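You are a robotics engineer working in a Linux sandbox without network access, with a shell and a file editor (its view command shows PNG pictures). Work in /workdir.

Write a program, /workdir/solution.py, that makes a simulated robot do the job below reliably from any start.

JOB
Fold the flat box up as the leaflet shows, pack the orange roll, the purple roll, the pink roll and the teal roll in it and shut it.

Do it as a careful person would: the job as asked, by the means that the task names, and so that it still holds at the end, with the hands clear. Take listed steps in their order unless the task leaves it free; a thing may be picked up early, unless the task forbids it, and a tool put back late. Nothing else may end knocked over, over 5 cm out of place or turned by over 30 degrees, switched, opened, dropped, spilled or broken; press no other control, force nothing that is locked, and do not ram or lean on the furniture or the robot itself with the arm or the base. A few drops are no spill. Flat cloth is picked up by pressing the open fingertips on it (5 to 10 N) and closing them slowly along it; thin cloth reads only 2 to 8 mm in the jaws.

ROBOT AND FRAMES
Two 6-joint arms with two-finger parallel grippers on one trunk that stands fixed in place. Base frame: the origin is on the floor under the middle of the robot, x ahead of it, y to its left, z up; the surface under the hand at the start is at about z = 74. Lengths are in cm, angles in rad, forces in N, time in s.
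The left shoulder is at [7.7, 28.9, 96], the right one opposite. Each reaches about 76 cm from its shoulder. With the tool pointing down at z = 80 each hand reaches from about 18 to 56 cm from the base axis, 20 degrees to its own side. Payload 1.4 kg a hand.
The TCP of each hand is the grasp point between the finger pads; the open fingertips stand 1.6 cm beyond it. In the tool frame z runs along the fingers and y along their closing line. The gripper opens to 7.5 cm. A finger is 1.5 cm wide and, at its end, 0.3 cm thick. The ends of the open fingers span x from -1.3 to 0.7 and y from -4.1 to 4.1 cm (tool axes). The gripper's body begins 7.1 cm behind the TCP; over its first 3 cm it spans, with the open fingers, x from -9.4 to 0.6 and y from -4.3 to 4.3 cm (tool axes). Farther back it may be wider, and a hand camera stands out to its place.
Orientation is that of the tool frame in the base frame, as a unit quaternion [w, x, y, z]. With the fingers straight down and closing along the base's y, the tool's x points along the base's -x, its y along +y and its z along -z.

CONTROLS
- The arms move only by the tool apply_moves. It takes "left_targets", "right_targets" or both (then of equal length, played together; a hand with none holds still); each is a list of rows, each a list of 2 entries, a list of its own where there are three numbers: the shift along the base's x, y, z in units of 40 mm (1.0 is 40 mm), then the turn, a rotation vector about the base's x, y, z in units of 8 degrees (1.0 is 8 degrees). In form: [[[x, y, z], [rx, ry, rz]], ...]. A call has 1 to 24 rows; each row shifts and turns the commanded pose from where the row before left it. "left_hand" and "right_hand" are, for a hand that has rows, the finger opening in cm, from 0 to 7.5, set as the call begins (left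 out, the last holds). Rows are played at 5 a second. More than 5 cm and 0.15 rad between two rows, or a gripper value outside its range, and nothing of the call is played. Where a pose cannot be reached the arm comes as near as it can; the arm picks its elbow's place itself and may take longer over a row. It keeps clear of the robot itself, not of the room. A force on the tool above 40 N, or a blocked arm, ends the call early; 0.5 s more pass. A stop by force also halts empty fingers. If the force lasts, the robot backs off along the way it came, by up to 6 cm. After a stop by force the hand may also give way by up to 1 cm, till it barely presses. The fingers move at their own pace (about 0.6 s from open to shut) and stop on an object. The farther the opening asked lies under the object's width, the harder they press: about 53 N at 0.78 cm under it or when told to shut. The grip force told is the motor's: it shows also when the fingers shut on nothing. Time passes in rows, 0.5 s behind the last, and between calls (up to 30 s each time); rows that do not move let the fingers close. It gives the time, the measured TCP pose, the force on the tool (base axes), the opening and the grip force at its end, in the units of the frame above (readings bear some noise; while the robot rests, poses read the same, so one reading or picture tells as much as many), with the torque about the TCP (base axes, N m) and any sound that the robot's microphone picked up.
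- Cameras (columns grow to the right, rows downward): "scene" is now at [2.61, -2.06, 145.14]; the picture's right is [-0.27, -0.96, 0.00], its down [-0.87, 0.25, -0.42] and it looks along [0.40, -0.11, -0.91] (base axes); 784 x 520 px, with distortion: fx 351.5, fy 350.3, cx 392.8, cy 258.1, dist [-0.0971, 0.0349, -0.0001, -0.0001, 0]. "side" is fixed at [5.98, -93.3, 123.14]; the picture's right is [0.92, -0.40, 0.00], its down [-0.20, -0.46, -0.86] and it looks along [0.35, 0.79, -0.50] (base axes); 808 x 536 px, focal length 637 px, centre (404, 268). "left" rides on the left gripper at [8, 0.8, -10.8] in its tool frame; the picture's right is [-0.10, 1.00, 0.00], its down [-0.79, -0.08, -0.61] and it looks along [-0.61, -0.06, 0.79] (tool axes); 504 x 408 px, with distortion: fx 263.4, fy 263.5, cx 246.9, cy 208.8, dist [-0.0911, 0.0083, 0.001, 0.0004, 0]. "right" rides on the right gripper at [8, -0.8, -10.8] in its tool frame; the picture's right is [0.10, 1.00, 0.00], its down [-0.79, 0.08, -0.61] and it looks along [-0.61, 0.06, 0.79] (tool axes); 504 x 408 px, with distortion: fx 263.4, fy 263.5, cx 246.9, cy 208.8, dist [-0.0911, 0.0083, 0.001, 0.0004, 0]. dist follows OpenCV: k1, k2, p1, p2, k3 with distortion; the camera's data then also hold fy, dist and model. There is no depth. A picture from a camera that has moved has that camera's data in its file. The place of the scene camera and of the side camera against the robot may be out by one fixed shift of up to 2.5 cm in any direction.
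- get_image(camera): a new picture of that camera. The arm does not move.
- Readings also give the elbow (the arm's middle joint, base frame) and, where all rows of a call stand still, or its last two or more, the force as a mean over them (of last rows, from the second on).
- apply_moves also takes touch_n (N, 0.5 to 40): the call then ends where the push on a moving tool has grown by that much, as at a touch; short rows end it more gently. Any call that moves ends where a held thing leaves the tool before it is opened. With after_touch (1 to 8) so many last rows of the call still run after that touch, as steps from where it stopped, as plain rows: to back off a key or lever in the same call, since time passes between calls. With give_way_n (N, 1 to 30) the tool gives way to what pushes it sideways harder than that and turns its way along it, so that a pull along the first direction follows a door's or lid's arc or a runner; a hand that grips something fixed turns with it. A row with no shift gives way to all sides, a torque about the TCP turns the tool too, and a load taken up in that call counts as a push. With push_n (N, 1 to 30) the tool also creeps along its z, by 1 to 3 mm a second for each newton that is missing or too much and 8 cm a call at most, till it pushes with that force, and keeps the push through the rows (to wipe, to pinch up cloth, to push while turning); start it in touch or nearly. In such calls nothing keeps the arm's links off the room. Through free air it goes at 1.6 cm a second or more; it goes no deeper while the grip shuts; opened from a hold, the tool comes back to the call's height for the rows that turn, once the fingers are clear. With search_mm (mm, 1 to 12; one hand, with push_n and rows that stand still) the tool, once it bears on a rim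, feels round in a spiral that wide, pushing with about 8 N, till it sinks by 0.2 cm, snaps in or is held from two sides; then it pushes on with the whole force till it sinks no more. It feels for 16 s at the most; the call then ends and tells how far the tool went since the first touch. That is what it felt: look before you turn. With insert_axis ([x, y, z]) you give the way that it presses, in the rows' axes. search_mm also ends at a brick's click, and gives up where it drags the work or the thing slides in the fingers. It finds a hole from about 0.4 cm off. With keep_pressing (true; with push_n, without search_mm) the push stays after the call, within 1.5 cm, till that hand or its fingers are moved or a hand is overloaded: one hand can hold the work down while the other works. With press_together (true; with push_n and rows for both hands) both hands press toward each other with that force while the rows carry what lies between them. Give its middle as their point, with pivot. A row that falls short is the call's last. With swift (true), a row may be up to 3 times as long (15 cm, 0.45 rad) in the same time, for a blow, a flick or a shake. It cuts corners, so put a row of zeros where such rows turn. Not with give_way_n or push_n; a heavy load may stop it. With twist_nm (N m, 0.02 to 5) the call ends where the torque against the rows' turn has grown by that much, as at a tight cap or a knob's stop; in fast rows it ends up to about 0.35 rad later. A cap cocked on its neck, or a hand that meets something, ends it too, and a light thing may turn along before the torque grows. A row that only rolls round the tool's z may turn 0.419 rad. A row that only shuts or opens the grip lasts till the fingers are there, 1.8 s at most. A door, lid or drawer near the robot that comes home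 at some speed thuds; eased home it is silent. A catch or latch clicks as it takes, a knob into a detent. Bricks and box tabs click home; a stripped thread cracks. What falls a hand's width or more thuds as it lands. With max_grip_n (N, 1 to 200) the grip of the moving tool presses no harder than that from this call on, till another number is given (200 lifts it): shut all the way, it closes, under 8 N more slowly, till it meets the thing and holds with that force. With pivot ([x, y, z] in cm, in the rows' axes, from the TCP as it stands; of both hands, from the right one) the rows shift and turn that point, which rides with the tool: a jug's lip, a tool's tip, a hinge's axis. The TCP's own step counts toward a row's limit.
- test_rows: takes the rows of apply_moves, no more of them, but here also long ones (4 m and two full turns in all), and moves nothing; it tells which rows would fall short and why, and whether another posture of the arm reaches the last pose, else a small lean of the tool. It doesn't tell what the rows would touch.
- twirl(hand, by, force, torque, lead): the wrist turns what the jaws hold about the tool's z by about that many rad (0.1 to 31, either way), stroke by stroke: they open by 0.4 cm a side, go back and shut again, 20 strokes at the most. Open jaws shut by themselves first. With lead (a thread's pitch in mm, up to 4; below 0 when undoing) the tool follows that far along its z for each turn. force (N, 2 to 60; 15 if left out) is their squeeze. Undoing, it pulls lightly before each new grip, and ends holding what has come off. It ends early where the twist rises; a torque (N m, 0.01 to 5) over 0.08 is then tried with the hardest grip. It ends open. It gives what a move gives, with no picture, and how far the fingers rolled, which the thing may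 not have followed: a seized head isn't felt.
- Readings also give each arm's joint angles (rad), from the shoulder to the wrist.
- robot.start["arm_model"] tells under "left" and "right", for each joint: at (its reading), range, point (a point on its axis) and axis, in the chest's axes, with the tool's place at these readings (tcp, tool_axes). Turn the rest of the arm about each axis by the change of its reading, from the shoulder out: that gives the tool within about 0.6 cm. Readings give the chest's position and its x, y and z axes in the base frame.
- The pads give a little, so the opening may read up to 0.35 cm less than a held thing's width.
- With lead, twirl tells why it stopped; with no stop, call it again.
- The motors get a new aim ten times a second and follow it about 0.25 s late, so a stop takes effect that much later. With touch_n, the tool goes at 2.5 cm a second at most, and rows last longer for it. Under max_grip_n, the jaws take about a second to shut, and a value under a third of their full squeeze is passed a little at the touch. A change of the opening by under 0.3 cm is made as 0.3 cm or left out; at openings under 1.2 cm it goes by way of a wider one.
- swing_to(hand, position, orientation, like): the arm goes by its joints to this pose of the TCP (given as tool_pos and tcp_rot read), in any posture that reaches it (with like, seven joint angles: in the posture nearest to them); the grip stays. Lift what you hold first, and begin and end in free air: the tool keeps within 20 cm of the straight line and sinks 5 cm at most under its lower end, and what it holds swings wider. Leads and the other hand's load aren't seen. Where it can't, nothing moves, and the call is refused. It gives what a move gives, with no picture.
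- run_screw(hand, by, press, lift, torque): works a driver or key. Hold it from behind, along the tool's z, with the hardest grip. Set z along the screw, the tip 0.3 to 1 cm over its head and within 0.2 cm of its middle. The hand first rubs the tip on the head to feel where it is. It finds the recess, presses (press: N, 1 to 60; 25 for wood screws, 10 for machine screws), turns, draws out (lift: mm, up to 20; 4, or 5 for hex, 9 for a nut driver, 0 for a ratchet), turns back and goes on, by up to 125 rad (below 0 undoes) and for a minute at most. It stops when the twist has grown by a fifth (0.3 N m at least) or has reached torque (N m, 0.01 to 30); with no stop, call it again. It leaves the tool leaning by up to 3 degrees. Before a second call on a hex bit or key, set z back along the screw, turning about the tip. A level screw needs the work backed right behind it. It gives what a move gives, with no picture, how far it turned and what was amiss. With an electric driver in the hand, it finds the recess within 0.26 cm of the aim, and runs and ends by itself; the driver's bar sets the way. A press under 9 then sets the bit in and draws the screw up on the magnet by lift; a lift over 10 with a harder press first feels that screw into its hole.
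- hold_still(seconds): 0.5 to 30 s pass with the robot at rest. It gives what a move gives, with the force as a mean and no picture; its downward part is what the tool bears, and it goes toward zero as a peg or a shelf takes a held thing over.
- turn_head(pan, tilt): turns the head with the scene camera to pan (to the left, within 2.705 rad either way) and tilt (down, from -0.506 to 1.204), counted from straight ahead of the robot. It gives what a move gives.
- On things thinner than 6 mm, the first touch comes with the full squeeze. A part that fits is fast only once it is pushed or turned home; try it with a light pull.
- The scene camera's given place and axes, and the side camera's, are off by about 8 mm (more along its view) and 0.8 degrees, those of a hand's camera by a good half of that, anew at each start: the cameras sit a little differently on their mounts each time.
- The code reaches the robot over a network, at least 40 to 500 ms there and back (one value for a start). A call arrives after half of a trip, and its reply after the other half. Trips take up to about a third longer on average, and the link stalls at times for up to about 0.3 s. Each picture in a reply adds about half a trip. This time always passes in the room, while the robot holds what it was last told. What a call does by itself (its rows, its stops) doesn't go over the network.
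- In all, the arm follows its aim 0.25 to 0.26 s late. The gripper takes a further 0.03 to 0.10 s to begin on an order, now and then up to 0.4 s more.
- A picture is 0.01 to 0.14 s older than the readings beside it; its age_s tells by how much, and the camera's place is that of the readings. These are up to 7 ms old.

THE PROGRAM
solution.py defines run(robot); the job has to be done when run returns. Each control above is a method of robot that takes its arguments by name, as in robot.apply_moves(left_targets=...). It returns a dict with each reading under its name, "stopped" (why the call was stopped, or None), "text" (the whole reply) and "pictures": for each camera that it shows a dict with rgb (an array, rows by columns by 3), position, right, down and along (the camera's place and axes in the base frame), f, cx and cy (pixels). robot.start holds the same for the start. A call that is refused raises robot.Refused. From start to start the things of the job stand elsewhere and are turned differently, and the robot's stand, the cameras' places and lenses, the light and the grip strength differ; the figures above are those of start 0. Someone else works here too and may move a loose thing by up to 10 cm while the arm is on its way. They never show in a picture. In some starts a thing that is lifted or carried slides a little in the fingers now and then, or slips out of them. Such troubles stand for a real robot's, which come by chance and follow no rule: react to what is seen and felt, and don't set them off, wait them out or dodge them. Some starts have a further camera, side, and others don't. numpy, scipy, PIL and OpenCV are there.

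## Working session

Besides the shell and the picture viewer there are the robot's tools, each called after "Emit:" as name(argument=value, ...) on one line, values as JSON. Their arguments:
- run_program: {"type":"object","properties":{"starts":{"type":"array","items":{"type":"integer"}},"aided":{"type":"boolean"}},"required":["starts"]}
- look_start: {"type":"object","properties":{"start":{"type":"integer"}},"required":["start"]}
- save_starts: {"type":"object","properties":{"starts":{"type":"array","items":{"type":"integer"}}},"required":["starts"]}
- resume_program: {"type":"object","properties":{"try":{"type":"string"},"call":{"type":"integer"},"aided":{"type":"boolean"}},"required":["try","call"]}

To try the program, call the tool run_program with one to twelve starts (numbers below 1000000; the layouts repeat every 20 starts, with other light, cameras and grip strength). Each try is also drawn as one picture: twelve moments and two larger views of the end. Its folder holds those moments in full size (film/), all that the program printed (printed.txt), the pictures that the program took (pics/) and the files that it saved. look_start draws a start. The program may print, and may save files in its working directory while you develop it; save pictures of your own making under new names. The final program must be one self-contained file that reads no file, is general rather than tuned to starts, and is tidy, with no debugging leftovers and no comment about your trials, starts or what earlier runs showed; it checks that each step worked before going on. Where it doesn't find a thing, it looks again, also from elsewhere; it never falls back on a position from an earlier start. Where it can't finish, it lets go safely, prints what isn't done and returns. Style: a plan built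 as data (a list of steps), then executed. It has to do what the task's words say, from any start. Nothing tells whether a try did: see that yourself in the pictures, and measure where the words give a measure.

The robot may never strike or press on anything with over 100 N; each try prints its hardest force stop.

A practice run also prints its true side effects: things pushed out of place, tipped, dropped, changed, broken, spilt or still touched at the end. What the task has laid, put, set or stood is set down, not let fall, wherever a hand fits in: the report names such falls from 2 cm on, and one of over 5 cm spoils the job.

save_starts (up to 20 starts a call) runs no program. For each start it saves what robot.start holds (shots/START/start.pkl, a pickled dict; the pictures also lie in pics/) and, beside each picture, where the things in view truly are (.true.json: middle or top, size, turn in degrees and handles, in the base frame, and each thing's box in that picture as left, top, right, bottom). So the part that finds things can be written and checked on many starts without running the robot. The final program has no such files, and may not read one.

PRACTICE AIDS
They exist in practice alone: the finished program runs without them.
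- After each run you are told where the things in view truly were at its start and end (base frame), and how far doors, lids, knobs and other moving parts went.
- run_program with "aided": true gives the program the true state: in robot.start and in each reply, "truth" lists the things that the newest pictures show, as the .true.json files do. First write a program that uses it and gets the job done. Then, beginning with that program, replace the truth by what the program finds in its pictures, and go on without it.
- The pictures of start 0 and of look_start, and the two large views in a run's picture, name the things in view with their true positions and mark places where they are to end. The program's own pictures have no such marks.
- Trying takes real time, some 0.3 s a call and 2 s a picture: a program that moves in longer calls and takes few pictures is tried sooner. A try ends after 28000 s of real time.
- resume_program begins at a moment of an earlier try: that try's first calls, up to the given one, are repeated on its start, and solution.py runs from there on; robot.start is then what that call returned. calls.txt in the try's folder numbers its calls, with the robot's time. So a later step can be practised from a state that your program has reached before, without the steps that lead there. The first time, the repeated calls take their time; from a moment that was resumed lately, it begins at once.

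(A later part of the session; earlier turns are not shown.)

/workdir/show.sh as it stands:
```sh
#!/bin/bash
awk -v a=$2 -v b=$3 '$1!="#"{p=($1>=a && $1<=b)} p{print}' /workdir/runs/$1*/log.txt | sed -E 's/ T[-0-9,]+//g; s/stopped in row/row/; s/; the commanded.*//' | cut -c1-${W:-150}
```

Emit:
run_program(starts=[0,3,6,11,14,17], aided=true)

```text
start 0: the program ran to its end; ended at 1561 s after 467 calls; force stops 0; side effects: none; picture: runs/117_start0/film.png
truly, at the start (base frame, cm): flat box middle [30.7, -24.7, 74.1], turned -175.0 degrees; orange roll middle [35.7, 11.8, 75.5], turned -140.0 degrees; flat box inside top [30.7, -24.9, 74.3], turned -175.0 degrees; purple roll middle [35.7, 3.2, 75.5], turned -105.0 degrees; pink roll middle [44.3, 11.8, 75.5], turned -70.0 degrees; teal roll middle [44.3, 3.2, 75.5], turned -35.0 degrees; label roll tray middle [40.0, 7.5, 74.6], turned -90.0 degrees; flat box front wall middle [29.7, -14.1, 74.1], turned to -0.0 degrees (shut 90.0, open 0.0); flat box wall top middle [29.5, -11.9, 74.1], turned to 0.0 degrees (shut 90.0, open 0.0); flat box inner wall middle [29.3, -9.6, 74.1], turned to 0.0 degrees (shut 90.0, open 0.0); flat box right front ear middle [19.7, -14.9, 74.1], turned to 0.0 degrees (shut 90.0, open 0.0); flat box right side middle [20.6, -25.6, 74.1], turned to 0.0 degrees (shut 90.0, open 0.0); flat box left front ear middle [39.8, -13.1, 74.1], turned to 0.0 degrees (shut 90.0, open 0.0); flat box left side middle [40.8, -23.8, 74.1], turned to 0.0 degrees (shut 90.0, open 0.0); flat box back wall middle [31.7, -35.3, 74.1], turned to -0.0 degrees (shut 90.0, open 0.0); flat box right back ear middle [21.6, -36.1, 74.1], turned to 0.0 degrees (shut 90.0, open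 0.0)
truly, at the end (base frame, cm): flat box middle [31.2, -24.5, 74.1], turned -175.0 degrees; orange roll middle [28.5, -28.4, 75.4], turned -179.0 degrees; flat box inside top [31.2, -24.7, 74.3], turned -175.0 degrees; purple roll middle [34.5, -26.9, 75.4], turned -157.0 degrees; pink roll middle [28.0, -22.8, 75.4], turned -29.0 degrees; teal roll middle [44.6, 3.0, 77.1], turned -35.0 degrees; flat box right lid wing middle [23.9, -46.3, 74.2], turned to 0.0 degrees (shut 90.0, open 0.0); flat box lid flap middle [33.9, -54.8, 74.1], turned to 0.0 degrees (shut 90.0, open 0.0); flat box lid middle [33.1, -45.2, 74.2], turned to -0.0 degrees (shut 90.0, open 0.0); door lever middle [8.9, 57.2, 102.1], turned to -0.0 degrees (shut 0.0, open 40.0); flat box right back ear middle [22.1, -36.0, 74.2], turned to 0.0 degrees (shut 90.0, open 0.0); flat box back wall middle [32.2, -35.1, 74.2], turned to 0.0 degrees (shut 90.0, open 0.0); flat box left lid wing middle [42.2, -44.6, 74.2], turned to 0.0 degrees (shut 90.0, open 0.0); flat box right side middle [21.1, -25.4, 74.2], turned to 0.0 degrees (shut 90.0, open 0.0); flat box left back ear middle [42.2, -34.1, 74.2], turned to 0.0 degrees (shut 90.0, open 0.0); label roll tray middle [39.8, 7.3, 74.6], turned -90.0 degrees
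truly, parts that move: flat box front wall turns from 90 (shut) to 0 (open) degrees: -0 at the start, -0 to -0 on the way, 0 at the end; flat box wall top turns from 90 (shut) to 0 (open) degrees: 0 at the start, 0 to 0 on the way, -0 at the end; flat box inner wall turns from 90 (shut) to 0 (open) degrees: 0 at the start, 0 to 0 on the way, -0 at the end; flat box right front ear turns from 90 (shut) to 0 (open) degrees: 0 at the start, 0 to 0 on the way, 0 at the end; flat box right side turns from 90 (shut) to 0 (open) degrees: 0 at the start, 0 to 0 on the way, 0 at the end; flat box left front ear turns from 90 (shut) to 0 (open) degrees: 0 at the start, 0 to 0 on the way, 0 at the end; flat box left side turns from 90 (shut) to 0 (open) degrees: 0 at the start, 0 to 0 on the way, 0 at the end; flat box back wall turns from 90 (shut) to 0 (open) degrees: -0 at the start, -0 to -0 on the way, 0 at the end
9) False box 0.2,0.1,0.0 tray 0.0,0.0,0.0
nudge pu(3.0,-4.2,2.9) > pu(0.7,-4.1,3.0) False box 0.0,0.0,0.0 tray 0.0,0.0,0.0
nudge pu(0.7,-4.1,3.0) > pu(1.4,-3.7,2.8) False box 0.2,0.1,0.0 tray 0.0,0.0,0.0
nudge pu(1.4,-3.7,2.8) > pu(2.6,-3.0,2.5) False box 0.1,0.0,0.0 tray 0.0,0.0,0.0
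nudge pu(2.6,-3.0,2.5) > pu(3.1,-2.7,1.4) True box 0.0,0.0,0.0 tray 0.0,0.0,0.0
nudge pi(-0.9,4.7,1.4) > pi(-0.9,4.7,1.4) False box 0.0,0.0,0.0 tray 0.0,0.0,0.0
Trying to pack the pink roll: the fingers found nothing to stand on
Trying to pack the pink roll: the arms cannot reach the box as they need to
Trying to pack the pink roll: the arms cannot reach the box as they need to
Trying to pack the pink roll: the arms cannot reach the box as they need to
Trying to pack the pink roll: the arms cannot reach the box as they need to
Trying to pack the pink roll: the arms cannot reach the box as they need to
Trying to pack the pink roll: the arms cannot reach the box as they need to
Trying to pack the teal roll: the arms cannot reach the box as they need to
Trying to pack the teal roll: the arms cannot reach the box as they need to
Trying to pack the teal roll: the arms cannot reach the box as they need to
Trying to pack the teal roll: the pink roll cannot be seen
Trying to pack the teal roll: the arms cannot reach the box as they need to
Trying to pack the teal roll: the arms cannot reach the box as they need to
Trying to pack the teal roll: the arms cannot reach the box as they need to
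Trying to see that all rolls lie at their places: the arms cannot reach the box as they need to
Trying to see that all rolls lie at their places: the arms cannot reach the box as they need to
Trying to see that all rolls lie at their places: the arms cannot reach the box as they need to
Trying to see that all rolls lie at their places: the pink roll cannot be seen
Trying to see that all rolls lie at their places: the pink roll cannot be seen
Trying to see that all rolls lie at their places: the pink roll cannot be seen
nudge te(15.9,26.1,3.1) > te(16.1,26.0,3.1) False box 0.0,0.0,0.0 tray 0.0,0.0,0.0
nudge te(16.1,26.0,3.1) > te(16.0,26.0,3.1) False box 0.0,0.0,0.0 tray 0.0,0.0,0.0
nudge te(16.0,26.0,3.1) > te(15.6,26.4,3.1) False box 0.0,0.0,0.0 tray 0.0,-0.1,0.0
nudge te(15.6,26.4,3.1) > te(15.7,26.2,3.1) False box 0.0,0.0,0.0 tray 0.0,0.0,0.0
Trying to see that all rolls lie at their places: the teal roll is not seen in the box
or(-3.0,-3.6,1.4) pu(3.1,-2.7,1.4) pi(-3.0,2.0,1.4) te(15.7,26.2,3.1)

start 3: the program ran to its end; ended at 1744 s after 517 calls; force stops 0; side effects: label roll was dropped, not set down; pink roll was let fall 23 cm into its place; picture: runs/117_start3/film.png
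truly, at the start (base frame, cm): flat box middle [50.1, -17.1, 74.1], turned 174.0 degrees; orange roll middle [40.7, 26.8, 75.5], turned -140.0 degrees; flat box inside top [50.1, -17.3, 74.3], turned 174.0 degrees; purple roll middle [40.7, 18.2, 75.5], turned -105.0 degrees; pink roll middle [49.3, 26.8, 75.5], turned -70.0 degrees; teal roll middle [49.3, 18.2, 75.5], turned -35.0 degrees; label roll tray middle [45.0, 22.5, 74.6], turned -90.0 degrees; flat box right front ear middle [41.2, -5.4, 74.1], turned to 0.0 degrees (shut 90.0, open 0.0); flat box right side middle [40.1, -16.1, 74.1], turned to 0.0 degrees (shut 90.0, open 0.0); flat box right back ear middle [39.0, -26.6, 74.1], turned to 0.0 degrees (shut 90.0, open 0.0); flat box front wall middle [51.2, -6.6, 74.1], turned to -0.0 degrees (shut 90.0, open 0.0); flat box wall top middle [51.5, -4.3, 74.1], turned to 0.0 degrees (shut 90.0, open 0.0); flat box inner wall middle [51.7, -2.1, 74.1], turned to 0.0 degrees (shut 90.0, open 0.0); flat box back wall middle [49.0, -27.7, 74.1], turned to -0.0 degrees (shut 90.0, open 0.0); flat box right lid wing middle [38.8, -37.1, 74.1], turned to 0.0 degrees (shut 90.0, open 0.0); flat box left front ear middle [61.3, -7.5, 74.1], turned to 0.0 degrees (shut 90.0, open 0.0)
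truly, at the end (base frame, cm): flat box middle [45.8, -18.1, 74.1], turned 177.0 degrees; orange roll middle [42.1, -21.3, 75.4], turned -111.0 degrees; flat box inside top [45.8, -18.3, 74.3], turned 177.0 degrees; purple roll middle [49.0, -21.9, 75.4], turned -106.0 degrees; pink roll middle [40.9, -48.9, 75.4], turned -11.0 degrees; teal roll middle [53.1, 12.4, 76.1], turned 44.0 degrees; label roll tray middle [46.1, 21.6, 74.6], turned -85.0 degrees; flat box right lid wing middle [35.6, -38.6, 74.2], turned to 0.0 degrees (shut 90.0, open 0.0); flat box lid flap middle [44.3, -48.5, 74.1], turned to 0.0 degrees (shut 90.0, open 0.0); flat box lid middle [44.8, -38.8, 74.2], turned to -0.0 degrees (shut 90.0, open 0.0); flat box right back ear middle [35.2, -28.2, 74.2], turned to 0.1 degrees (shut 90.0, open 0.0); door lever middle [13.9, 72.2, 102.1], turned to -0.0 degrees (shut 0.0, open 40.0); flat box back wall middle [45.3, -28.7, 74.2], turned to 0.0 degrees (shut 90.0, open 0.0); flat box left lid wing middle [53.9, -39.5, 74.2], turned to 0.0 degrees (shut 90.0, open 0.0)
truly, parts that move: flat box right front ear turns from 90 (shut) to 0 (open) degrees: 0 at the start, 0 to 0 on the way, 0 at the end; flat box right side turns from 90 (shut) to 0 (open) degrees: 0 at the start, 0 to 0 on the way, 0 at the end; flat box right back ear turns from 90 (shut) to 0 (open) degrees: 0 at the start, 0 to 0.1 on the way, 0.1 at the end; flat box front wall turns from 90 (shut) to 0 (open) degrees: -0 at the start, -0 to -0 on the way, 0 at the end; flat box wall top turns from 90 (shut) to 0 (open) degrees: 0 at the start, 0 to 0 on the way, -0 at the end; flat box inner wall turns from 90 (shut) to 0 (open) degrees: 0 at the start, 0 to 0 on the way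, -0 at the end; flat box back wall turns from 90 (shut) to 0 (open) degrees: -0 at the start, -0 to -0 on the way, 0 at the end; flat box right lid wing turns from 90 (shut) to 0 (open) degrees: 0 at the start, 0 to 0 on the way, 0 at the end
ood te(-4.7,34.8,3.1)
nudge pu(0.0,-3.6,3.0) > pu(2.1,-3.1,2.9) False box -0.1,0.0,0.0 tray 0.0,0.0,0.0
nudge pu(2.1,-3.1,2.9) > pu(5.8,-2.5,1.4) False box 0.0,0.0,0.0 tray 0.0,0.0,0.0
nudge pu(5.8,-2.5,1.4) > pu(5.7,-2.5,1.4) False box 0.1,0.0,0.0 tray 0.0,0.0,0.0
Trying to pack the purple roll: the fingers found nothing to stand on
Trying to pack the purple roll: the purple roll cannot be seen
Trying to pack the purple roll: the purple roll is not where it was
Trying to pack the purple roll: the teal roll cannot be seen
Trying to pack the purple roll: the teal roll cannot be seen
Trying to pack the purple roll: the purple roll is not where it was
Trying to pack the purple roll: the purple roll is not where it was
Trying to pack the pink roll: the purple roll is not where it was
Trying to pack the pink roll: the purple roll is not where it was
Trying to pack the pink roll: the purple roll is not where it was
Trying to pack the pink roll: the purple roll is not where it was
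Trying to pack the pink roll: the purple roll is not where it was
Trying to pack the pink roll: the purple roll is not where it was
nudge pi(-1.3,4.6,1.4) > pi(-3.3,3.4,6.6) False box -0.3,-0.1,0.0 tray 0.0,0.0,0.0
nudge pi(-3.3,3.4,6.6) > pi(-0.8,4.9,8.4) False box 0.0,0.0,0.0 tray 0.0,0.0,0.0
Trying to pack the pink roll: the pink roll is not where it was
nudge pi(-0.8,4.9,8.4) > pi(-0.8,4.9,8.4) False box 0.0,0.0,0.0 tray 0.0,0.0,0.0
Trying to pack the teal roll: the pink roll is not where it was
Trying to pack the teal roll: the pink roll is not where it was
Trying to pack the teal roll: the pink roll is not where it was
Trying to pack the teal roll: the pink roll is not where it was
Trying to pack the teal roll: the pink roll is not where it was
Trying to pack the teal roll: the pink roll cannot be seen
Trying to pack the teal roll: the pink roll cannot be seen
Trying to see that all rolls lie at their places: the pink roll is not seen in the box
Trying to see that all rolls lie at their places: the pink roll cannot be seen
Trying to see that all rolls lie at their places: the pink roll cannot be seen
Trying to see that all rolls lie at their places: the pink roll cannot be seen
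Trying to see that all rolls lie at their places: the pink roll cannot be seen
Trying to see that all rolls lie at their places: the pink roll cannot be seen
Trying to see that all rolls lie at their places: the pink roll cannot be seen
or(-3.5,-3.4,1.4) pu(3.4,-3.6,1.4) pi(-3.3,-31.0,1.4) te(5.7,30.8,2.1)

start 6: the program crashed; ended at 843 s after 342 calls; force stops 0; side effects: label roll is still touched; picture: runs/117_start6/film.png
truly, at the start (base frame, cm): flat box middle [32.9, -22.8, 74.1], turned -164.0 degrees; orange roll middle [31.2, 13.1, 75.5], turned -143.0 degrees; flat box inside top [33.0, -23.0, 74.3], turned -164.0 degrees; purple roll middle [30.8, 4.5, 75.5], turned -108.0 degrees; pink roll middle [39.8, 12.7, 75.5], turned -73.0 degrees; teal roll middle [39.4, 4.1, 75.5], turned -38.0 degrees; label roll tray middle [35.3, 8.6, 74.6], turned -93.0 degrees; flat box front wall middle [29.9, -12.6, 74.1], turned to -0.0 degrees (shut 90.0, open 0.0); flat box wall top middle [29.3, -10.4, 74.1], turned to 0.0 degrees (shut 90.0, open 0.0); flat box inner wall middle [28.7, -8.3, 74.1], turned to 0.0 degrees (shut 90.0, open 0.0); flat box right front ear middle [20.2, -15.4, 74.1], turned to 0.0 degrees (shut 90.0, open 0.0); flat box left front ear middle [39.6, -9.7, 74.1], turned to 0.0 degrees (shut 90.0, open 0.0); flat box right side middle [23.2, -25.7, 74.1], turned to 0.0 degrees (shut 90.0, open 0.0); flat box left side middle [42.6, -20.0, 74.1], turned to 0.0 degrees (shut 90.0, open 0.0); flat box back wall middle [35.9, -33.0, 74.1], turned to -0.0 degrees (shut 90.0, open 0.0); flat box right back ear middle [26.2, -35.8, 74.1], turned to 0.0 degrees (shut 90.0, open 0.0)
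truly, at the end (base frame, cm): flat box middle [33.2, -22.7, 74.1], turned -164.0 degrees; orange roll middle [31.4, -27.4, 75.4], turned 169.0 degrees; flat box inside top [33.2, -22.8, 74.3], turned -164.0 degrees; purple roll middle [37.0, -24.3, 75.4], turned 165.0 degrees; pink roll middle [35.0, 35.9, 100.2], turned 35.0 degrees; teal roll middle [40.4, -4.5, 76.1], turned 47.0 degrees; flat box right lid wing middle [30.3, -45.4, 74.1], turned to 0.0 degrees (shut 90.0, open 0.0); flat box right back ear middle [26.5, -35.6, 74.2], turned to 0.0 degrees (shut 90.0, open 0.0); flat box lid flap middle [41.7, -51.8, 74.1], turned to 0.0 degrees (shut 90.0, open 0.0); flat box lid middle [39.0, -42.6, 74.1], turned to -0.0 degrees (shut 90.0, open 0.0); flat box back wall middle [36.2, -32.9, 74.1], turned to 0.0 degrees (shut 90.0, open 0.0); flat box right side middle [23.5, -25.5, 74.2], turned to 0.0 degrees (shut 90.0, open 0.0); label roll tray middle [36.8, 6.1, 74.6], turned -101.0 degrees; flat box left lid wing middle [47.9, -40.2, 74.1], turned to 0.0 degrees (shut 90.0, open 0.0); flat box left back ear middle [45.8, -30.0, 74.2], turned to 0.0 degrees (shut 90.0, open 0.0)
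truly, parts that move: flat box front wall turns from 90 (shut) to 0 (open) degrees: -0 at the start, -0 to -0 on the way, 0 at the end; flat box wall top turns from 90 (shut) to 0 (open) degrees: 0 at the start, 0 to 0 on the way, -0 at the end; flat box inner wall turns from 90 (shut) to 0 (open) degrees: 0 at the start, 0 to 0 on the way, -0 at the end; flat box right front ear turns from 90 (shut) to 0 (open) degrees: 0 at the start, 0 to 0 on the way, 0 at the end; flat box left front ear turns from 90 (shut) to 0 (open) degrees: 0 at the start, 0 to 0 on the way, 0 at the end; flat box right side turns from 90 (shut) to 0 (open) degrees: 0 at the start, 0 to 0 on the way, 0 at the end; flat box left side turns from 90 (shut) to 0 (open) degrees: 0 at the start, 0 to 0 on the way, 0 at the end; flat box back wall turns from 90 (shut) to 0 (open) degrees: -0 at the start, -0 to -0 on the way, 0 at the end
stood te(13.6,23.8,3.1)
nudge pu(0.5,-4.6,3.0) > pu(2.0,-2.8,2.5) False box 0.0,0.0,0.0 tray 0.0,0.0,0.0
nudge pu(2.0,-2.8,2.5) > pu(3.2,-2.7,1.4) True box 0.2,0.1,0.0 tray 0.0,0.0,0.0
nudge pi(-1.2,4.6,1.4) > pi(-1.2,4.6,1.4) False box 0.0,0.0,0.0 tray 0.0,0.0,0.0
Trying to pack the pink roll: the fingers found nothing to stand on
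Trying to pack the pink roll: left hand out of reach, approached as far as the arm can: row 1 (row 1: the arm can't take that pose from this posture; short by 0.0 cm and 0.052 rad)
Trying to pack the pink roll: the pink roll cannot be seen
Trying to pack the pink roll: the pink roll cannot be seen
Trying to pack the pink roll: the pink roll cannot be seen
Trying to pack the pink roll: the pink roll cannot be seen
Trying to pack the pink roll: the pink roll cannot be seen
Trying to pack the teal roll: the pink roll is not seen in the box
Trying to pack the teal roll: the pink roll cannot be seen
Trying to pack the teal roll: the pink roll cannot be seen
Trying to pack the teal roll: the pink roll cannot be seen
Trying to pack the teal roll: the pink roll cannot be seen
Trying to pack the teal roll: the pink roll cannot be seen
Trying to pack the teal roll: the pink roll cannot be seen
Trying to see that all rolls lie at their places: the pink roll is not seen in the box
Trying to see that all rolls lie at their places: the pink roll cannot be seen
Trying to see that all rolls lie at their places: the pink roll cannot be seen
Trying to see that all rolls lie at their places: the pink roll cannot be seen
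Trying to see that all rolls lie at their places: the pink roll cannot be seen
Trying to see that all rolls lie at their places: the pink roll cannot be seen
Trying to see that all rolls lie at their places: the pink roll cannot be seen
Traceback (most recent call last):
  File "solution.py", line 2800, in run
    find_things(r); print(*(truth(r,c) for c in SPOTS))
    ~~~~~~~~~~~^^^
  File "solution.py", line 2425, in find_things
    raise Failed(missing)
<run_path>.Failed: the pink roll cannot be seen

start 11: the program crashed; ended at 1049 s after 379 calls; force stops 0; side effects: label roll is still touched; picture: runs/117_start11/film.png
truly, at the start (base frame, cm): flat box middle [40.1, -27.1, 74.1], turned -180.0 degrees; orange roll middle [41.1, 8.8, 75.5], turned -144.0 degrees; flat box inside top [40.1, -27.3, 74.3], turned -180.0 degrees; purple roll middle [40.4, 0.2, 75.5], turned -109.0 degrees; pink roll middle [49.6, 8.2, 75.5], turned -74.0 degrees; teal roll middle [49.0, -0.4, 75.5], turned -39.0 degrees; flat box right side middle [29.9, -27.1, 74.1], turned to 0.0 degrees (shut 90.0, open 0.0); flat box right front ear middle [30.0, -16.4, 74.1], turned to 0.0 degrees (shut 90.0, open 0.0); flat box front wall middle [40.1, -16.5, 74.1], turned to -0.0 degrees (shut 90.0, open 0.0); flat box wall top middle [40.1, -14.2, 74.1], turned to 0.0 degrees (shut 90.0, open 0.0); flat box inner wall middle [40.1, -11.9, 74.1], turned to 0.0 degrees (shut 90.0, open 0.0); label roll tray middle [45.0, 4.2, 74.6], turned -94.0 degrees; flat box right back ear middle [30.0, -37.6, 74.1], turned to 0.0 degrees (shut 90.0, open 0.0); flat box back wall middle [40.1, -37.7, 74.1], turned to -0.0 degrees (shut 90.0, open 0.0); flat box left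 side middle [50.2, -27.1, 74.1], turned to 0.0 degrees (shut 90.0, open 0.0); flat box left front ear middle [50.1, -16.3, 74.1], turned to 0.0 degrees (shut 90.0, open 0.0)
truly, at the end (base frame, cm): flat box middle [40.6, -26.9, 74.1], turned 180.0 degrees; orange roll middle [37.5, -30.0, 75.4], turned -170.0 degrees; flat box inside top [40.6, -27.1, 74.3], turned 180.0 degrees; purple roll middle [43.5, -30.2, 75.4], turned -149.0 degrees; pink roll middle [23.5, -54.0, 99.8], turned -130.0 degrees; teal roll middle [49.0, -0.4, 75.5], turned -39.0 degrees; door lever middle [13.9, 52.2, 102.1], turned to -0.0 degrees (shut 0.0, open 40.0); flat box right lid wing middle [31.4, -47.9, 74.2], turned to 0.0 degrees (shut 90.0, open 0.0); flat box right back ear middle [30.5, -37.5, 74.2], turned to 0.1 degrees (shut 90.0, open 0.0); flat box lid flap middle [40.6, -57.3, 74.1], turned to 0.0 degrees (shut 90.0, open 0.0); flat box lid middle [40.6, -47.6, 74.2], turned to -0.0 degrees (shut 90.0, open 0.0); flat box back wall middle [40.6, -37.5, 74.1], turned to 0.0 degrees (shut 90.0, open 0.0); flat box left lid wing middle [49.8, -47.9, 74.2], turned to 0.0 degrees (shut 90.0, open 0.0); flat box right side middle [30.5, -26.9, 74.2], turned to 0.0 degrees (shut 90.0, open 0.0); flat box left back ear middle [50.7, -37.5, 74.2], turned to 0.0 degrees (shut 90.0, open 0.0)
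truly, parts that move: flat box right side turns from 90 (shut) to 0 (open) degrees: 0 at the start, 0 to 0 on the way, 0 at the end; flat box right front ear turns from 90 (shut) to 0 (open) degrees: 0 at the start, 0 to 0 on the way, 0 at the end; flat box front wall turns from 90 (shut) to 0 (open) degrees: -0 at the start, -0 to -0 on the way, 0 at the end; flat box wall top turns from 90 (shut) to 0 (open) degrees: 0 at the start, 0 to 0 on the way, -0 at the end; flat box inner wall turns from 90 (shut) to 0 (open) degrees: 0 at the start, 0 to 0 on the way, -0 at the end; flat box right back ear turns from 90 (shut) to 0 (open) degrees: 0 at the start, 0 to 0.1 on the way, 0.1 at the end; flat box back wall turns from 90 (shut) to 0 (open) degrees: -0 at the start, -0 to -0 on the way, 0 at the end; flat box left side turns from 90 (shut) to 0 (open) degrees: 0 at the start, 0 to 0 on the way, 0 at the end
stand TypeError('cannot unpack non-iterable NoneType object')
nudge pu(0.6,-4.9,2.9) > pu(3.3,-4.0,3.0) False box 0.1,0.1,0.0 tray 0.0,0.0,0.0
nudge pu(3.3,-4.0,3.0) > pu(0.8,-4.5,2.8) False box 0.0,0.0,0.0 tray 0.0,0.0,0.0
nudge pu(0.8,-4.5,2.8) > pu(1.0,-4.2,2.8) False box 0.1,0.0,0.0 tray 0.0,0.0,0.0
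nudge pu(1.0,-4.2,2.8) > pu(2.9,-3.3,1.4) True box 0.2,0.1,0.0 tray 0.0,0.0,0.0
nudge pi(-0.8,4.7,1.4) > pi(-0.8,4.7,1.4) False box 0.0,0.0,0.0 tray 0.0,0.0,0.0
Trying to pack the pink roll: the fingers found nothing to stand on
Trying to pack the pink roll: the pink roll cannot be seen
Trying to pack the pink roll: the pink roll cannot be seen
Trying to pack the pink roll: the pink roll cannot be seen
Trying to pack the pink roll: the pink roll cannot be seen
Trying to pack the pink roll: the pink roll cannot be seen
Trying to pack the pink roll: the pink roll cannot be seen
Trying to pack the teal roll: the pink roll is not seen in the box
Trying to pack the teal roll: the pink roll cannot be seen
Trying to pack the teal roll: the pink roll cannot be seen
Trying to pack the teal roll: the pink roll cannot be seen
Trying to pack the teal roll: the pink roll cannot be seen
Trying to pack the teal roll: the pink roll cannot be seen
Trying to pack the teal roll: the pink roll cannot be seen
Trying to see that all rolls lie at their places: the pink roll is not seen in the box
Trying to see that all rolls lie at their places: the pink roll cannot be seen
Trying to see that all rolls lie at their places: the pink roll cannot be seen
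Trying to see that all rolls lie at their places: the pink roll cannot be seen
Trying to see that all rolls lie at their places: the pink roll cannot be seen
Trying to see that all rolls lie at their places: the pink roll cannot be seen
Trying to see that all rolls lie at their places: the pink roll cannot be seen
Traceback (most recent call last):
  File "solution.py", line 2800, in run
    find_things(r); print(*(truth(r,c) for c in SPOTS))
    ~~~~~~~~~~~^^^
  File "solution.py", line 2425, in find_things
    raise Failed(missing)
<run_path>.Failed: the pink roll cannot be seen

start 14: the program ran to its end; ended at 623 s after 247 calls; force stops 0; side effects: none; picture: runs/117_start14/film.png
truly, at the start (base frame, cm): flat box middle [35.2, -19.3, 74.1], turned 147.0 degrees; orange roll middle [31.4, 14.2, 75.5], turned -146.0 degrees; flat box inside top [35.1, -19.4, 74.3], turned 147.0 degrees; purple roll middle [30.5, 5.6, 75.5], turned -111.0 degrees; pink roll middle [40.0, 13.2, 75.5], turned -76.0 degrees; teal roll middle [39.0, 4.7, 75.5], turned -41.0 degrees; label roll tray middle [35.2, 9.4, 74.6], turned -96.0 degrees; flat box right front ear middle [32.5, -4.8, 74.1], turned to 0.0 degrees (shut 90.0, open 0.0); flat box right side middle [26.7, -13.8, 74.1], turned to 0.0 degrees (shut 90.0, open 0.0); flat box front wall middle [40.9, -10.3, 74.1], turned to -0.0 degrees (shut 90.0, open 0.0); flat box inner wall middle [43.4, -6.5, 74.1], turned to 0.0 degrees (shut 90.0, open 0.0); flat box right back ear middle [21.0, -22.7, 74.1], turned to 0.0 degrees (shut 90.0, open 0.0); flat box wall top middle [42.2, -8.4, 74.1], turned to 0.0 degrees (shut 90.0, open 0.0); flat box back wall middle [29.5, -28.2, 74.1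], turned to -0.0 degrees (shut 90.0, open 0.0); flat box left side middle [43.7, -24.7, 74.1], turned to 0.0 degrees (shut 90.0, open 0.0); flat box left front ear middle [49.5, -15.7, 74.1], turned to 0.0 degrees (shut 90.0, open 0.0)
truly, at the end (base frame, cm): flat box middle [36.0, -20.2, 74.1], turned 146.0 degrees; orange roll middle [31.4, -20.4, 75.4], turned 169.0 degrees; flat box inside top [35.9, -20.4, 74.3], turned 146.0 degrees; purple roll middle [36.3, -23.3, 75.4], turned -161.0 degrees; pink roll middle [34.2, -14.8, 75.4], turned -29.0 degrees; teal roll middle [40.1, -19.5, 75.4], turned -166.0 degrees; flat box lid flap middle [18.9, -45.4, 74.1], turned to -0.0 degrees (shut 90.0, open 0.0); flat box left lid wing middle [31.8, -42.7, 74.2], turned to 0.0 degrees (shut 90.0, open 0.0); flat box lid middle [24.3, -37.4, 74.1], turned to -0.0 degrees (shut 90.0, open 0.0); flat box right lid wing middle [16.6, -32.4, 74.2], turned to 0.0 degrees (shut 90.0, open 0.0); door lever middle [3.9, 57.2, 102.1], turned to -0.0 degrees (shut 0.0, open 40.0); flat box left back ear middle [38.4, -34.6, 74.2], turned to 0.0 degrees (shut 90.0, open 0.0); flat box back wall middle [30.0, -29.0, 74.1], turned to 0.0 degrees (shut 90.0, open 0.0); label roll tray middle [35.1, 9.3, 74.6], turned -96.0 degrees; flat box right back ear middle [21.7, -23.3, 74.2], turned to 0.0 degrees (shut 90.0, open 0.0); flat box left side middle [44.3, -25.9, 74.2], turned to 0.0 degrees (shut 90.0, open 0.0)
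truly, parts that move: flat box right front ear turns from 90 (shut) to 0 (open) degrees: 0 at the start, 0 to 0 on the way, 0 at the end; flat box right side turns from 90 (shut) to 0 (open) degrees: 0 at the start, 0 to 0 on the way, 0 at the end; flat box front wall turns from 90 (shut) to 0 (open) degrees: -0 at the start, -0 to -0 on the way, 0 at the end; flat box inner wall turns from 90 (shut) to 0 (open) degrees: 0 at the start, 0 to 0 on the way, -0 at the end; flat box right back ear turns from 90 (shut) to 0 (open) degrees: 0 at the start, 0 to 0 on the way, 0 at the end; flat box wall top turns from 90 (shut) to 0 (open) degrees: 0 at the start, 0 to 0 on the way, -0 at the end; flat box back wall turns from 90 (shut) to 0 (open) degrees: -0 at the start, -0 to -0 on the way, 0 at the end; flat box left side turns from 90 (shut) to 0 (open) degrees: 0 at the start, 0 to 0 on the way, 0 at the end
stood te(-10.5,22.5,3.1)
nudge pu(0.5,-1.3,2.8) > pu(2.1,-2.0,1.4) True box 0.1,-0.3,0.0 tray 0.0,0.0,0.0
nudge pi(-5.4,3.6,1.4) > pi(-5.2,3.6,1.4) False box 0.3,-0.2,0.0 tray 0.0,0.0,0.0
nudge pi(-5.2,3.6,1.4) > pi(-4.5,3.3,1.4) False box 0.4,-0.4,-1.0 tray 0.0,0.0,0.0
nudge pi(-4.5,3.3,1.4) > pi(-4.5,3.4,1.4) False box 0.0,0.0,0.0 tray 0.0,0.0,0.0
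nudge pi(-4.5,3.4,1.4) > pi(-4.5,3.5,1.4) False box 0.0,0.0,0.0 tray 0.0,0.0,0.0
nudge te(-12.0,22.4,3.1) > te(-15.8,22.6,1.5) False box 0.0,0.0,0.0 tray 0.0,0.0,0.0
or(-3.7,-2.7,1.4) pu(2.0,-2.4,1.4) pi(-4.5,3.5,1.4) te(3.0,2.9,1.4)

start 17: the program ran to its end; ended at 401 s after 192 calls; force stops 1, the hardest at 40 N; side effects: label roll was dropped, not set down; pink roll was let fall 5 cm into its place; picture: runs/117_start17/film.png
truly, at the start (base frame, cm): flat box middle [43.0, -21.0, 74.1], turned -173.0 degrees; orange roll middle [40.7, 11.8, 75.5], turned -140.0 degrees; flat box inside top [43.0, -21.2, 74.3], turned -173.0 degrees; purple roll middle [40.7, 3.2, 75.5], turned -105.0 degrees; pink roll middle [49.3, 11.8, 75.5], turned -70.0 degrees; teal roll middle [49.3, 3.2, 75.5], turned -35.0 degrees; door lever middle [13.9, 57.2, 102.1], turned to -0.0 degrees (shut 0.0, open 40.0); flat box right side middle [32.9, -22.3, 74.1], turned to 0.0 degrees (shut 90.0, open 0.0); flat box right front ear middle [31.6, -11.6, 74.1], turned to 0.0 degrees (shut 90.0, open 0.0); flat box front wall middle [41.7, -10.5, 74.1], turned to -0.0 degrees (shut 90.0, open 0.0); flat box right back ear middle [34.3, -32.7, 74.1], turned to 0.0 degrees (shut 90.0, open 0.0); flat box wall top middle [41.4, -8.2, 74.1], turned to 0.0 degrees (shut 90.0, open 0.0); flat box inner wall middle [41.1, -6.0, 74.1], turned to 0.0 degrees (shut 90.0, open 0.0); flat box back wall middle [44.3, -31.6, 74.1], turned to -0.0 degrees (shut 90.0, open 0.0); flat box left side middle [53.0, -19.8, 74.1], turned to 0.0 degrees (shut 90.0, open 0.0); flat box left front ear middle [51.7, -9.1, 74.1], turned to 0.0 degrees (shut 90.0, open 0.0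)
truly, at the end (base frame, cm): flat box middle [43.0, -20.9, 74.1], turned -173.0 degrees; orange roll middle [40.3, -23.6, 75.4], turned 116.0 degrees; flat box inside top [43.1, -21.1, 74.3], turned -173.0 degrees; purple roll middle [46.1, -24.3, 75.4], turned -128.0 degrees; pink roll middle [39.2, -18.0, 75.4], turned -41.0 degrees; teal roll middle [45.7, -17.6, 75.4], turned 11.0 degrees; door lever middle [13.9, 57.2, 102.1], turned to -0.0 degrees (shut 0.0, open 40.0); flat box right lid wing middle [36.7, -42.9, 74.2], turned to 0.0 degrees (shut 90.0, open 0.0); flat box right back ear middle [34.4, -32.7, 74.2], turned to 0.0 degrees (shut 90.0, open 0.0); flat box lid flap middle [47.0, -51.0, 74.1], turned to 0.0 degrees (shut 90.0, open 0.0); flat box lid middle [45.7, -41.5, 74.2], turned to -0.0 degrees (shut 90.0, open 0.0); label roll tray middle [45.2, 7.1, 74.6], turned -90.0 degrees; flat box back wall middle [44.4, -31.4, 74.2], turned to 0.0 degrees (shut 90.0, open 0.0); flat box right side middle [33.0, -22.2, 74.2], turned to 0.0 degrees (shut 90.0, open 0.0)
truly, parts that move: door lever turns from 0 (shut) to 40 (open) degrees: -0 at the start, -0 to -0 on the way, -0 at the end; flat box right side turns from 90 (shut) to 0 (open) degrees: 0 at the start, 0 to 0 on the way, 0 at the end; flat box right front ear turns from 90 (shut) to 0 (open) degrees: 0 at the start, 0 to 0 on the way, 0 at the end; flat box front wall turns from 90 (shut) to 0 (open) degrees: -0 at the start, -0 to -0 on the way, 0 at the end; flat box right back ear turns from 90 (shut) to 0 (open) degrees: 0 at the start, 0 to 0 on the way, 0 at the end; flat box wall top turns from 90 (shut) to 0 (open) degrees: 0 at the start, 0 to 0 on the way, -0 at the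 end; flat box inner wall turns from 90 (shut) to 0 (open) degrees: 0 at the start, 0 to 0 on the way, -0 at the end; flat box back wall turns from 90 (shut) to 0 (open) degrees: -0 at the start, -0 to -0 on the way, 0 at the end
stand TypeError('cannot unpack non-iterable NoneType object')
nudge pu(0.2,-4.8,2.9) > pu(3.1,-4.3,3.0) False box 0.1,0.1,0.0 tray 0.0,0.0,0.0
nudge pu(3.1,-4.3,3.0) > pu(0.6,-4.5,2.8) False box 0.0,0.0,0.0 tray 0.0,0.0,0.0
nudge pu(0.6,-4.5,2.8) > pu(2.7,-3.8,1.4) True box 0.0,0.1,0.0 tray 0.0,0.0,0.0
nudge pi(-1.2,4.5,1.4) > pi(-3.4,3.3,1.4) True box -0.1,-0.1,0.0 tray 0.0,0.0,0.0
or(-3.0,-2.4,1.4) pu(2.7,-3.8,1.4) pi(-3.4,3.3,1.4) te(3.1,2.9,1.4)
```

```bash
cd /workdir; f(){ awk -v n=$2 -v m=$3 '/^# nudge/{k++} k>=n && k<=m' runs/$1/log.txt | grep -v -E "^# (pose|look)|travel:" | sed -E 's/ r-?[0-9]+,-?[0-9]+,-?[0-9]+//; s/ T[-0-9,]+//; s/^[0-9]+ //; s/:[0-9]+ / /' | cut -c1-70 | tr '\n' ';' | sed 's/# nudge/\n/g' | cut -c1-900; echo; }; f 117_start14 2 6; f 117_start0 7 8; f 117_start17 4 4
```

```text
 pink left -20 1.5;# way [ 32.71 -14.82  75.4 ] [0. 0. 1.] [ 1.37 -0.67 -0.  ];nudge L4 e0.2,-0.1,0.0 F6,-3,0 o0.0g19 | ;lower L9 e0.0,-0.2,0.2 F0,1,2 o0.0g19 | ;lower L2 e-0.2,-0.1,0.1 F0,-2,2 o0.0g19 | ;land L2 e-0.2,-0.1,0.1 F-1,-1,1 o0.0g19 | ;land L2 e-0.2,-0.1,0.2 F-1,0,2 o0.0g19 | ;land L2 e-0.1,-0.1,0.2 F-1,-1,1 o0.0g19 | ;land L2 e0.0,-0.1,0.2 F2,-1,0 o0.0g19 | ;land L2 e0.0,-0.1,0.3 F0,0,1 o0.0g20 | ;land L2 e0.0,-0.1,0.4 F0,0,2 o0.0g20 | ;land L2 e0.0,-0.1,0.6 F0,1,4 o0.0g20 | ;land L2 e0.1,-0.2,1.0 F-1,0,7 o0.0g20 | ;nudge L8 e-1.3,-0.2,-0.1 F-8,2,4 o0.0g20 |  B35.6,-19.8,-33.0;nudge L8 e0.0,-0.3,0.0 F0,0,-3 o0.0g19 | ;nudge L4 e0.2,-0.4,0.5 F1,-1,-2 o7.4g0 | ;inspect L2 e0.2,-0.4,0.5 F1,-1,-1 o7.4g0 | ;
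 pink left -20 1.5;# way [ 32.84 -15.07  75.4 ] [0. 0. 1.] [ 1.76 -0.64 -0.  ];nudge L4 e0.1,-0.1,0.2 F4,-2,0 o0.0g10 | ;lower L9 e0.0,0.3,0.2 F0,0,2 o0.0g10 | ;lower L2 e0.1,0.2,0.4 F0,-1,1 o0.0g10 | ;land L2 e0.0,0.2,0.3 F0,0,2 o0.0g10 | ;land L2 e0.1,0.2,0.3 F1,1,1 o0.0g10 | ;land L2 e0.1,0.2,0.3 F0,0,1 o0.0g10 | ;land L2 e0.1,0.1,0.2 F0,0,2 o0.0g10 | ;land L2 e0.1,0.1,0.3 F0,0,1 o0.0g10 | ;land L2 e0.0,0.2,0.2 F0,1,1 o0.0g9 | ;land L2 e0.1,0.1,0.3 F1,0,2 o0.0g10 | ;land L2 e0.0,0.1,0.2 F1,0,2 o0.0g10 | ;land L2 e0.0,0.1,0.5 F0,0,2 o0.0g10 | ;land L2 e0.0,0.1,0.7 F0,0,3 o0.0g10 | ;land L2 e0.0,0.1,1.0 F-1,1,4 o0.0g10 | ;nudge L8 e-1.4,0.1,-0.2 F-9,3,3 o0.0g10 |  B36.0,-20.2,-34.0;nudge L8 e0.2,-0.3,0.0 F0,0,-2 o0.0g10 | ;nudge L4 e0.1,-0.2,0.2 F0,0,-2 o7.4g0 | ;inspect L2 e0.2,-0.3,0.2 F3,0,-1 o7.4g0 | ;
 pink left -20 1.5;# way [ 33.99 -16.5   75.4 ] [0. 0. 1.] [ 1.06  0.28 -0.  ];nudge L4 e-0.1,0.1,-0.1 F1,0,-2 o0.0g16 | ;lower L9 e0.0,0.3,0.3 F0,-1,2 o0.0g17 | ;lower L2 e0.1,0.3,0.3 F1,1,0 o0.0g17 | ;land L2 e0.1,0.3,0.2 F1,0,2 o0.0g16 | ;land L2 e0.1,0.2,0.3 F1,1,1 o0.0g16 | ;land L2 e0.1,0.2,0.3 F1,0,2 o0.0g16 | ;land L2 e0.1,0.2,0.3 F-1,1,1 o0.0g16 | ;land L2 e0.1,0.2,0.3 F1,1,2 o0.0g16 | ;land L2 e0.1,0.2,0.4 F1,0,2 o0.0g17 | ;land L2 e0.1,0.2,0.7 F0,1,4 o0.0g16 | ;land L2 e0.1,0.2,1.0 F-1,1,6 o0.0g16 | ;nudge L7 e-1.1,-0.5,-0.1 F-8,2,2 o0.0g17 | ;nudge L8 e0.1,-0.1,0.0 F-1,0,-2 o0.0g16 | ;nudge L4 e0.1,-0.1,0.1 F0,1,-2 o7.4g0 | ;inspect L2 e0.0,-0.1,0.1 F-1,0,-2 o7.4g0 | ;
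 pink left -20 1.5;# way [ 34.14 -16.55  75.4 ] [0. 0. 1.] [ 0.89  0.33 -0.  ];nudge L4 e0.2,0.2,0.0 F5,-2,0 o0.0g6 | ;lower L9 e0.1,0.3,0.1 F0,0,2 o0.0g6 | ;lower L9 e0.2,0.3,0.3 F1,1,1 o0.0g6 | ;lower L2 e0.2,0.3,0.3 F1,-1,2 o0.0g6 | ;land L2 e0.1,0.3,0.2 F0,1,2 o0.0g6 | ;land L2 e0.0,0.3,0.0 F-1,0,1 o0.0g6 | ;land L2 e-0.1,0.3,0.0 F-1,-1,2 o0.0g6 | ;land L2 e0.2,0.2,0.3 F0,0,2 o0.0g6 | ;land L2 e0.1,0.2,0.3 F0,0,2 o0.0g6 | ;land L2 e0.3,0.1,0.5 F1,0,2 o0.0g6 | ;land L2 e0.5,0.0,1.0 F2,-1,7 o0.0g6 | ;nudge L7 e-0.7,-0.2,-0.3 F-7,2,1 o0.0g6 | ;nudge L8 e0.3,-0.2,0.0 F0,0,-1 o0.0g6 | ;nudge L4 e0.3,-0.2,0.3 F1,-1,-2 o7.4g0 | ;inspect L2 e0.3,-0.2,0.3 F1,-2,0 o7.4g0 | ;# pack teal right 0 30 105;
 teal left -20 1.5;# way [38.14  5.15 77.  ] [-0.87  0.5   0.  ] [-3.03  1.75  0.  ];nudge L4 e0.4,-0.1,0.2 F-4,1,0 o0.0g2 | ;lower L8 e0.2,-0.1,0.3 F1,0,1 o0.0g2 | ;lower L2 e0.1,0.0,0.4 F0,0,2 o0.0g2 | ;land L2 e0.1,0.0,0.3 F1,0,2 o0.0g2 | ;land L2 e0.2,0.0,0.3 F-1,1,2 o0.0g2 | ;land L2 e0.2,0.0,0.4 F-1,-1,0 o0.0g2 | ;land L2 e0.2,0.0,0.4 F0,-1,1 o0.0g2 | ;land L2 e0.3,0.0,0.4 F1,0,1 o0.0g2 | ;land L2 e0.2,0.0,0.4 F0,-1,2 o0.0g2 | ;land L2 e0.3,0.0,0.4 F0,0,1 o0.0g1 | ;land L2 e0.3,0.0,0.6 F1,-1,3 o0.0g2 | ;land L2 e0.3,0.0,0.9 F0,-1,5 o0.0g2 | ;nudge L12 e-0.3,0.2,-0.4 F4,1,0 o0.0g2 | ;nudge L8 e0.4,0.1,0.1 F0,0,-1 o0.0g2 | ;nudge L4 e0.3,0.1,0.1 F-1,0,-2 o7.4g0 | ;inspect L2 e0.3,0.1,0.2 F-1,0,-2 o7.4g0 | ;# pack teal right 0 45 105;# room 1.8 1.8 [-0.26 -0.04];lower R7 e-0.6,0.3,0.3 F1,0,2 o7.4g0 | ;lower R9 e-0.7,0.2,0.3 F-1,0,2 o7.4g0 | ;lower R7 e-0.7,0.2,0.2 F0,1,2 o7.4g0 | ;car


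 teal left -20 1.5;# way [44.02  3.35 77.  ] [0.5  0.87 0.  ] [1.75 3.03 0.  ];nudge L4 e0.0,-0.3,0.2 F-3,2,0 o0.0g1 | ;lower L8 e-0.1,-0.1,0.0 F0,0,2 o0.0g1 | ;lower L2 e-0.1,-0.1,0.1 F0,0,2 o0.0g1 | ;land L2 e-0.1,-0.1,0.1 F0,0,0 o0.0g1 | ;land L2 e-0.1,-0.1,0.2 F0,0,1 o0.0g0 | ;land L2 e-0.1,-0.1,0.1 F-1,0,2 o0.0g1 | ;land L2 e0.0,-0.1,0.2 F-1,0,1 o0.0g1 | ;land L2 e-0.1,-0.1,0.1 F-1,-1,1 o0.0g1 | ;land L2 e0.0,-0.1,0.2 F0,1,2 o0.0g1 | ;land L2 e0.0,-0.2,0.5 F1,0,5 o0.0g1 | ;land L2 e0.2,-0.3,0.9 F1,0,8 o0.0g1 | ;nudge L12 e-0.3,-0.2,-0.1 F0,0,-1 o0.0g1 | ;nudge L8 e0.1,-0.3,-0.2 F-1,0,-1 o0.0g1 | ;nudge L4 e-0.1,-0.1,0.0 F-1,0,-3 o7.4g0 | ;inspect L2 e-0.1,-0.1,0.0 F0,0,-4 o7.4g0 | ;# pack teal right 0 30 150;
 teal left -20 1.5;# way [44.35  3.14 77.  ] [0.5  0.87 0.  ] [1.75 3.03 0.  ];nudge L4 e-0.1,-0.4,0.0 F-3,3,0 o0.0g11 | ;lower L8 e-0.2,-0.1,0.1 F0,-2,0 o0.0g11 | ;lower L2 e-0.1,-0.1,0.2 F1,-1,2 o0.0g11 | ;land L2 e-0.1,-0.1,0.1 F0,0,2 o0.0g10 | ;land L2 e-0.1,-0.1,0.2 F0,0,2 o0.0g11 | ;land L2 e-0.1,-0.1,0.2 F0,-1,1 o0.0g11 | ;land L2 e-0.1,-0.1,0.2 F0,0,2 o0.0g11 | ;land L2 e-0.1,-0.1,0.2 F0,-1,2 o0.0g11 | ;land L2 e-0.2,0.0,0.2 F-1,0,2 o0.0g11 | ;land L2 e-0.1,-0.1,0.5 F1,0,5 o0.0g10 | ;land L2 e0.3,-0.4,0.8 F0,0,4 o0.0g11 | ;land L2 e0.9,-0.8,1.2 F1,-1,6 o0.0g11 | ;nudge L12 e-0.4,0.3,0.0 F-3,1,0 o0.0g11 | ;nudge L8 e0.2,-0.1,0.0 F0,0,-2 o0.0g11 | ;nudge L4 e0.2,-0.1,0.2 F2,-1,0 o7.4g0 | ;inspect L2 e0.2,-0.1,0.2 F1,-1,-1 o7.4g0 | ;# pack teal right 0 30 150;


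 pink right -20 1.5;# way [ 41.37 -17.    75.4 ] [0. 0. 1.] [-1.56 -1.46 -0.  ];nudge R4 e0.3,0.3,0.1 F-1,-1,1 o0.0g2 | ;lower R9 e0.0,0.0,0.1 F0,-1,1 o0.0g2 | ;lower R2 e0.0,0.0,0.1 F1,0,3 o0.0g2 | ;land R2 e0.1,0.0,0.1 F1,0,1 o0.0g2 | ;land R2 e0.1,0.1,0.1 F1,0,1 o0.0g2 | ;land R2 e0.1,0.0,0.2 F0,0,2 o0.0g2 | ;land R2 e0.1,0.0,0.2 F1,-1,1 o0.0g2 | ;land R2 e0.0,0.0,0.1 F0,0,1 o0.0g2 | ;land R2 e0.0,0.0,0.1 F1,0,3 o0.0g2 | ;land R2 e0.0,0.1,0.1 F0,0,2 o0.0g2 | ;land R2 e0.0,0.1,0.1 F0,-1,1 o0.0g2 | ;land R2 e0.1,0.1,0.2 F0,0,3 o0.0g2 | ;land R2 e0.2,0.0,0.3 F0,-1,3 o0.0g2 | ;land R2 e0.2,-0.1,0.4 F0,-1,4 o0.0g2 | ;land R2 e0.3,-0.1,0.7 F0,-1,8 o0.0g2 | ;nudge R9 e0.9,0.4,0.0 F3,2,0 o0.0g2 | ;nudge R8 e-0.1,0.0,-0.2 F0,0,-2 o0.0g2 | ;nudge R4 e-0.1,-0.1,0.1 F-1,0,-3 o7.4g0 | ;inspect R2 e-0.1,0.0,0.1 F0,0,-2 o7.4g0 | ;# pack teal right -21 90 135;# room 1.8 1.5993002414728865 [ 0.48 -0.1
```

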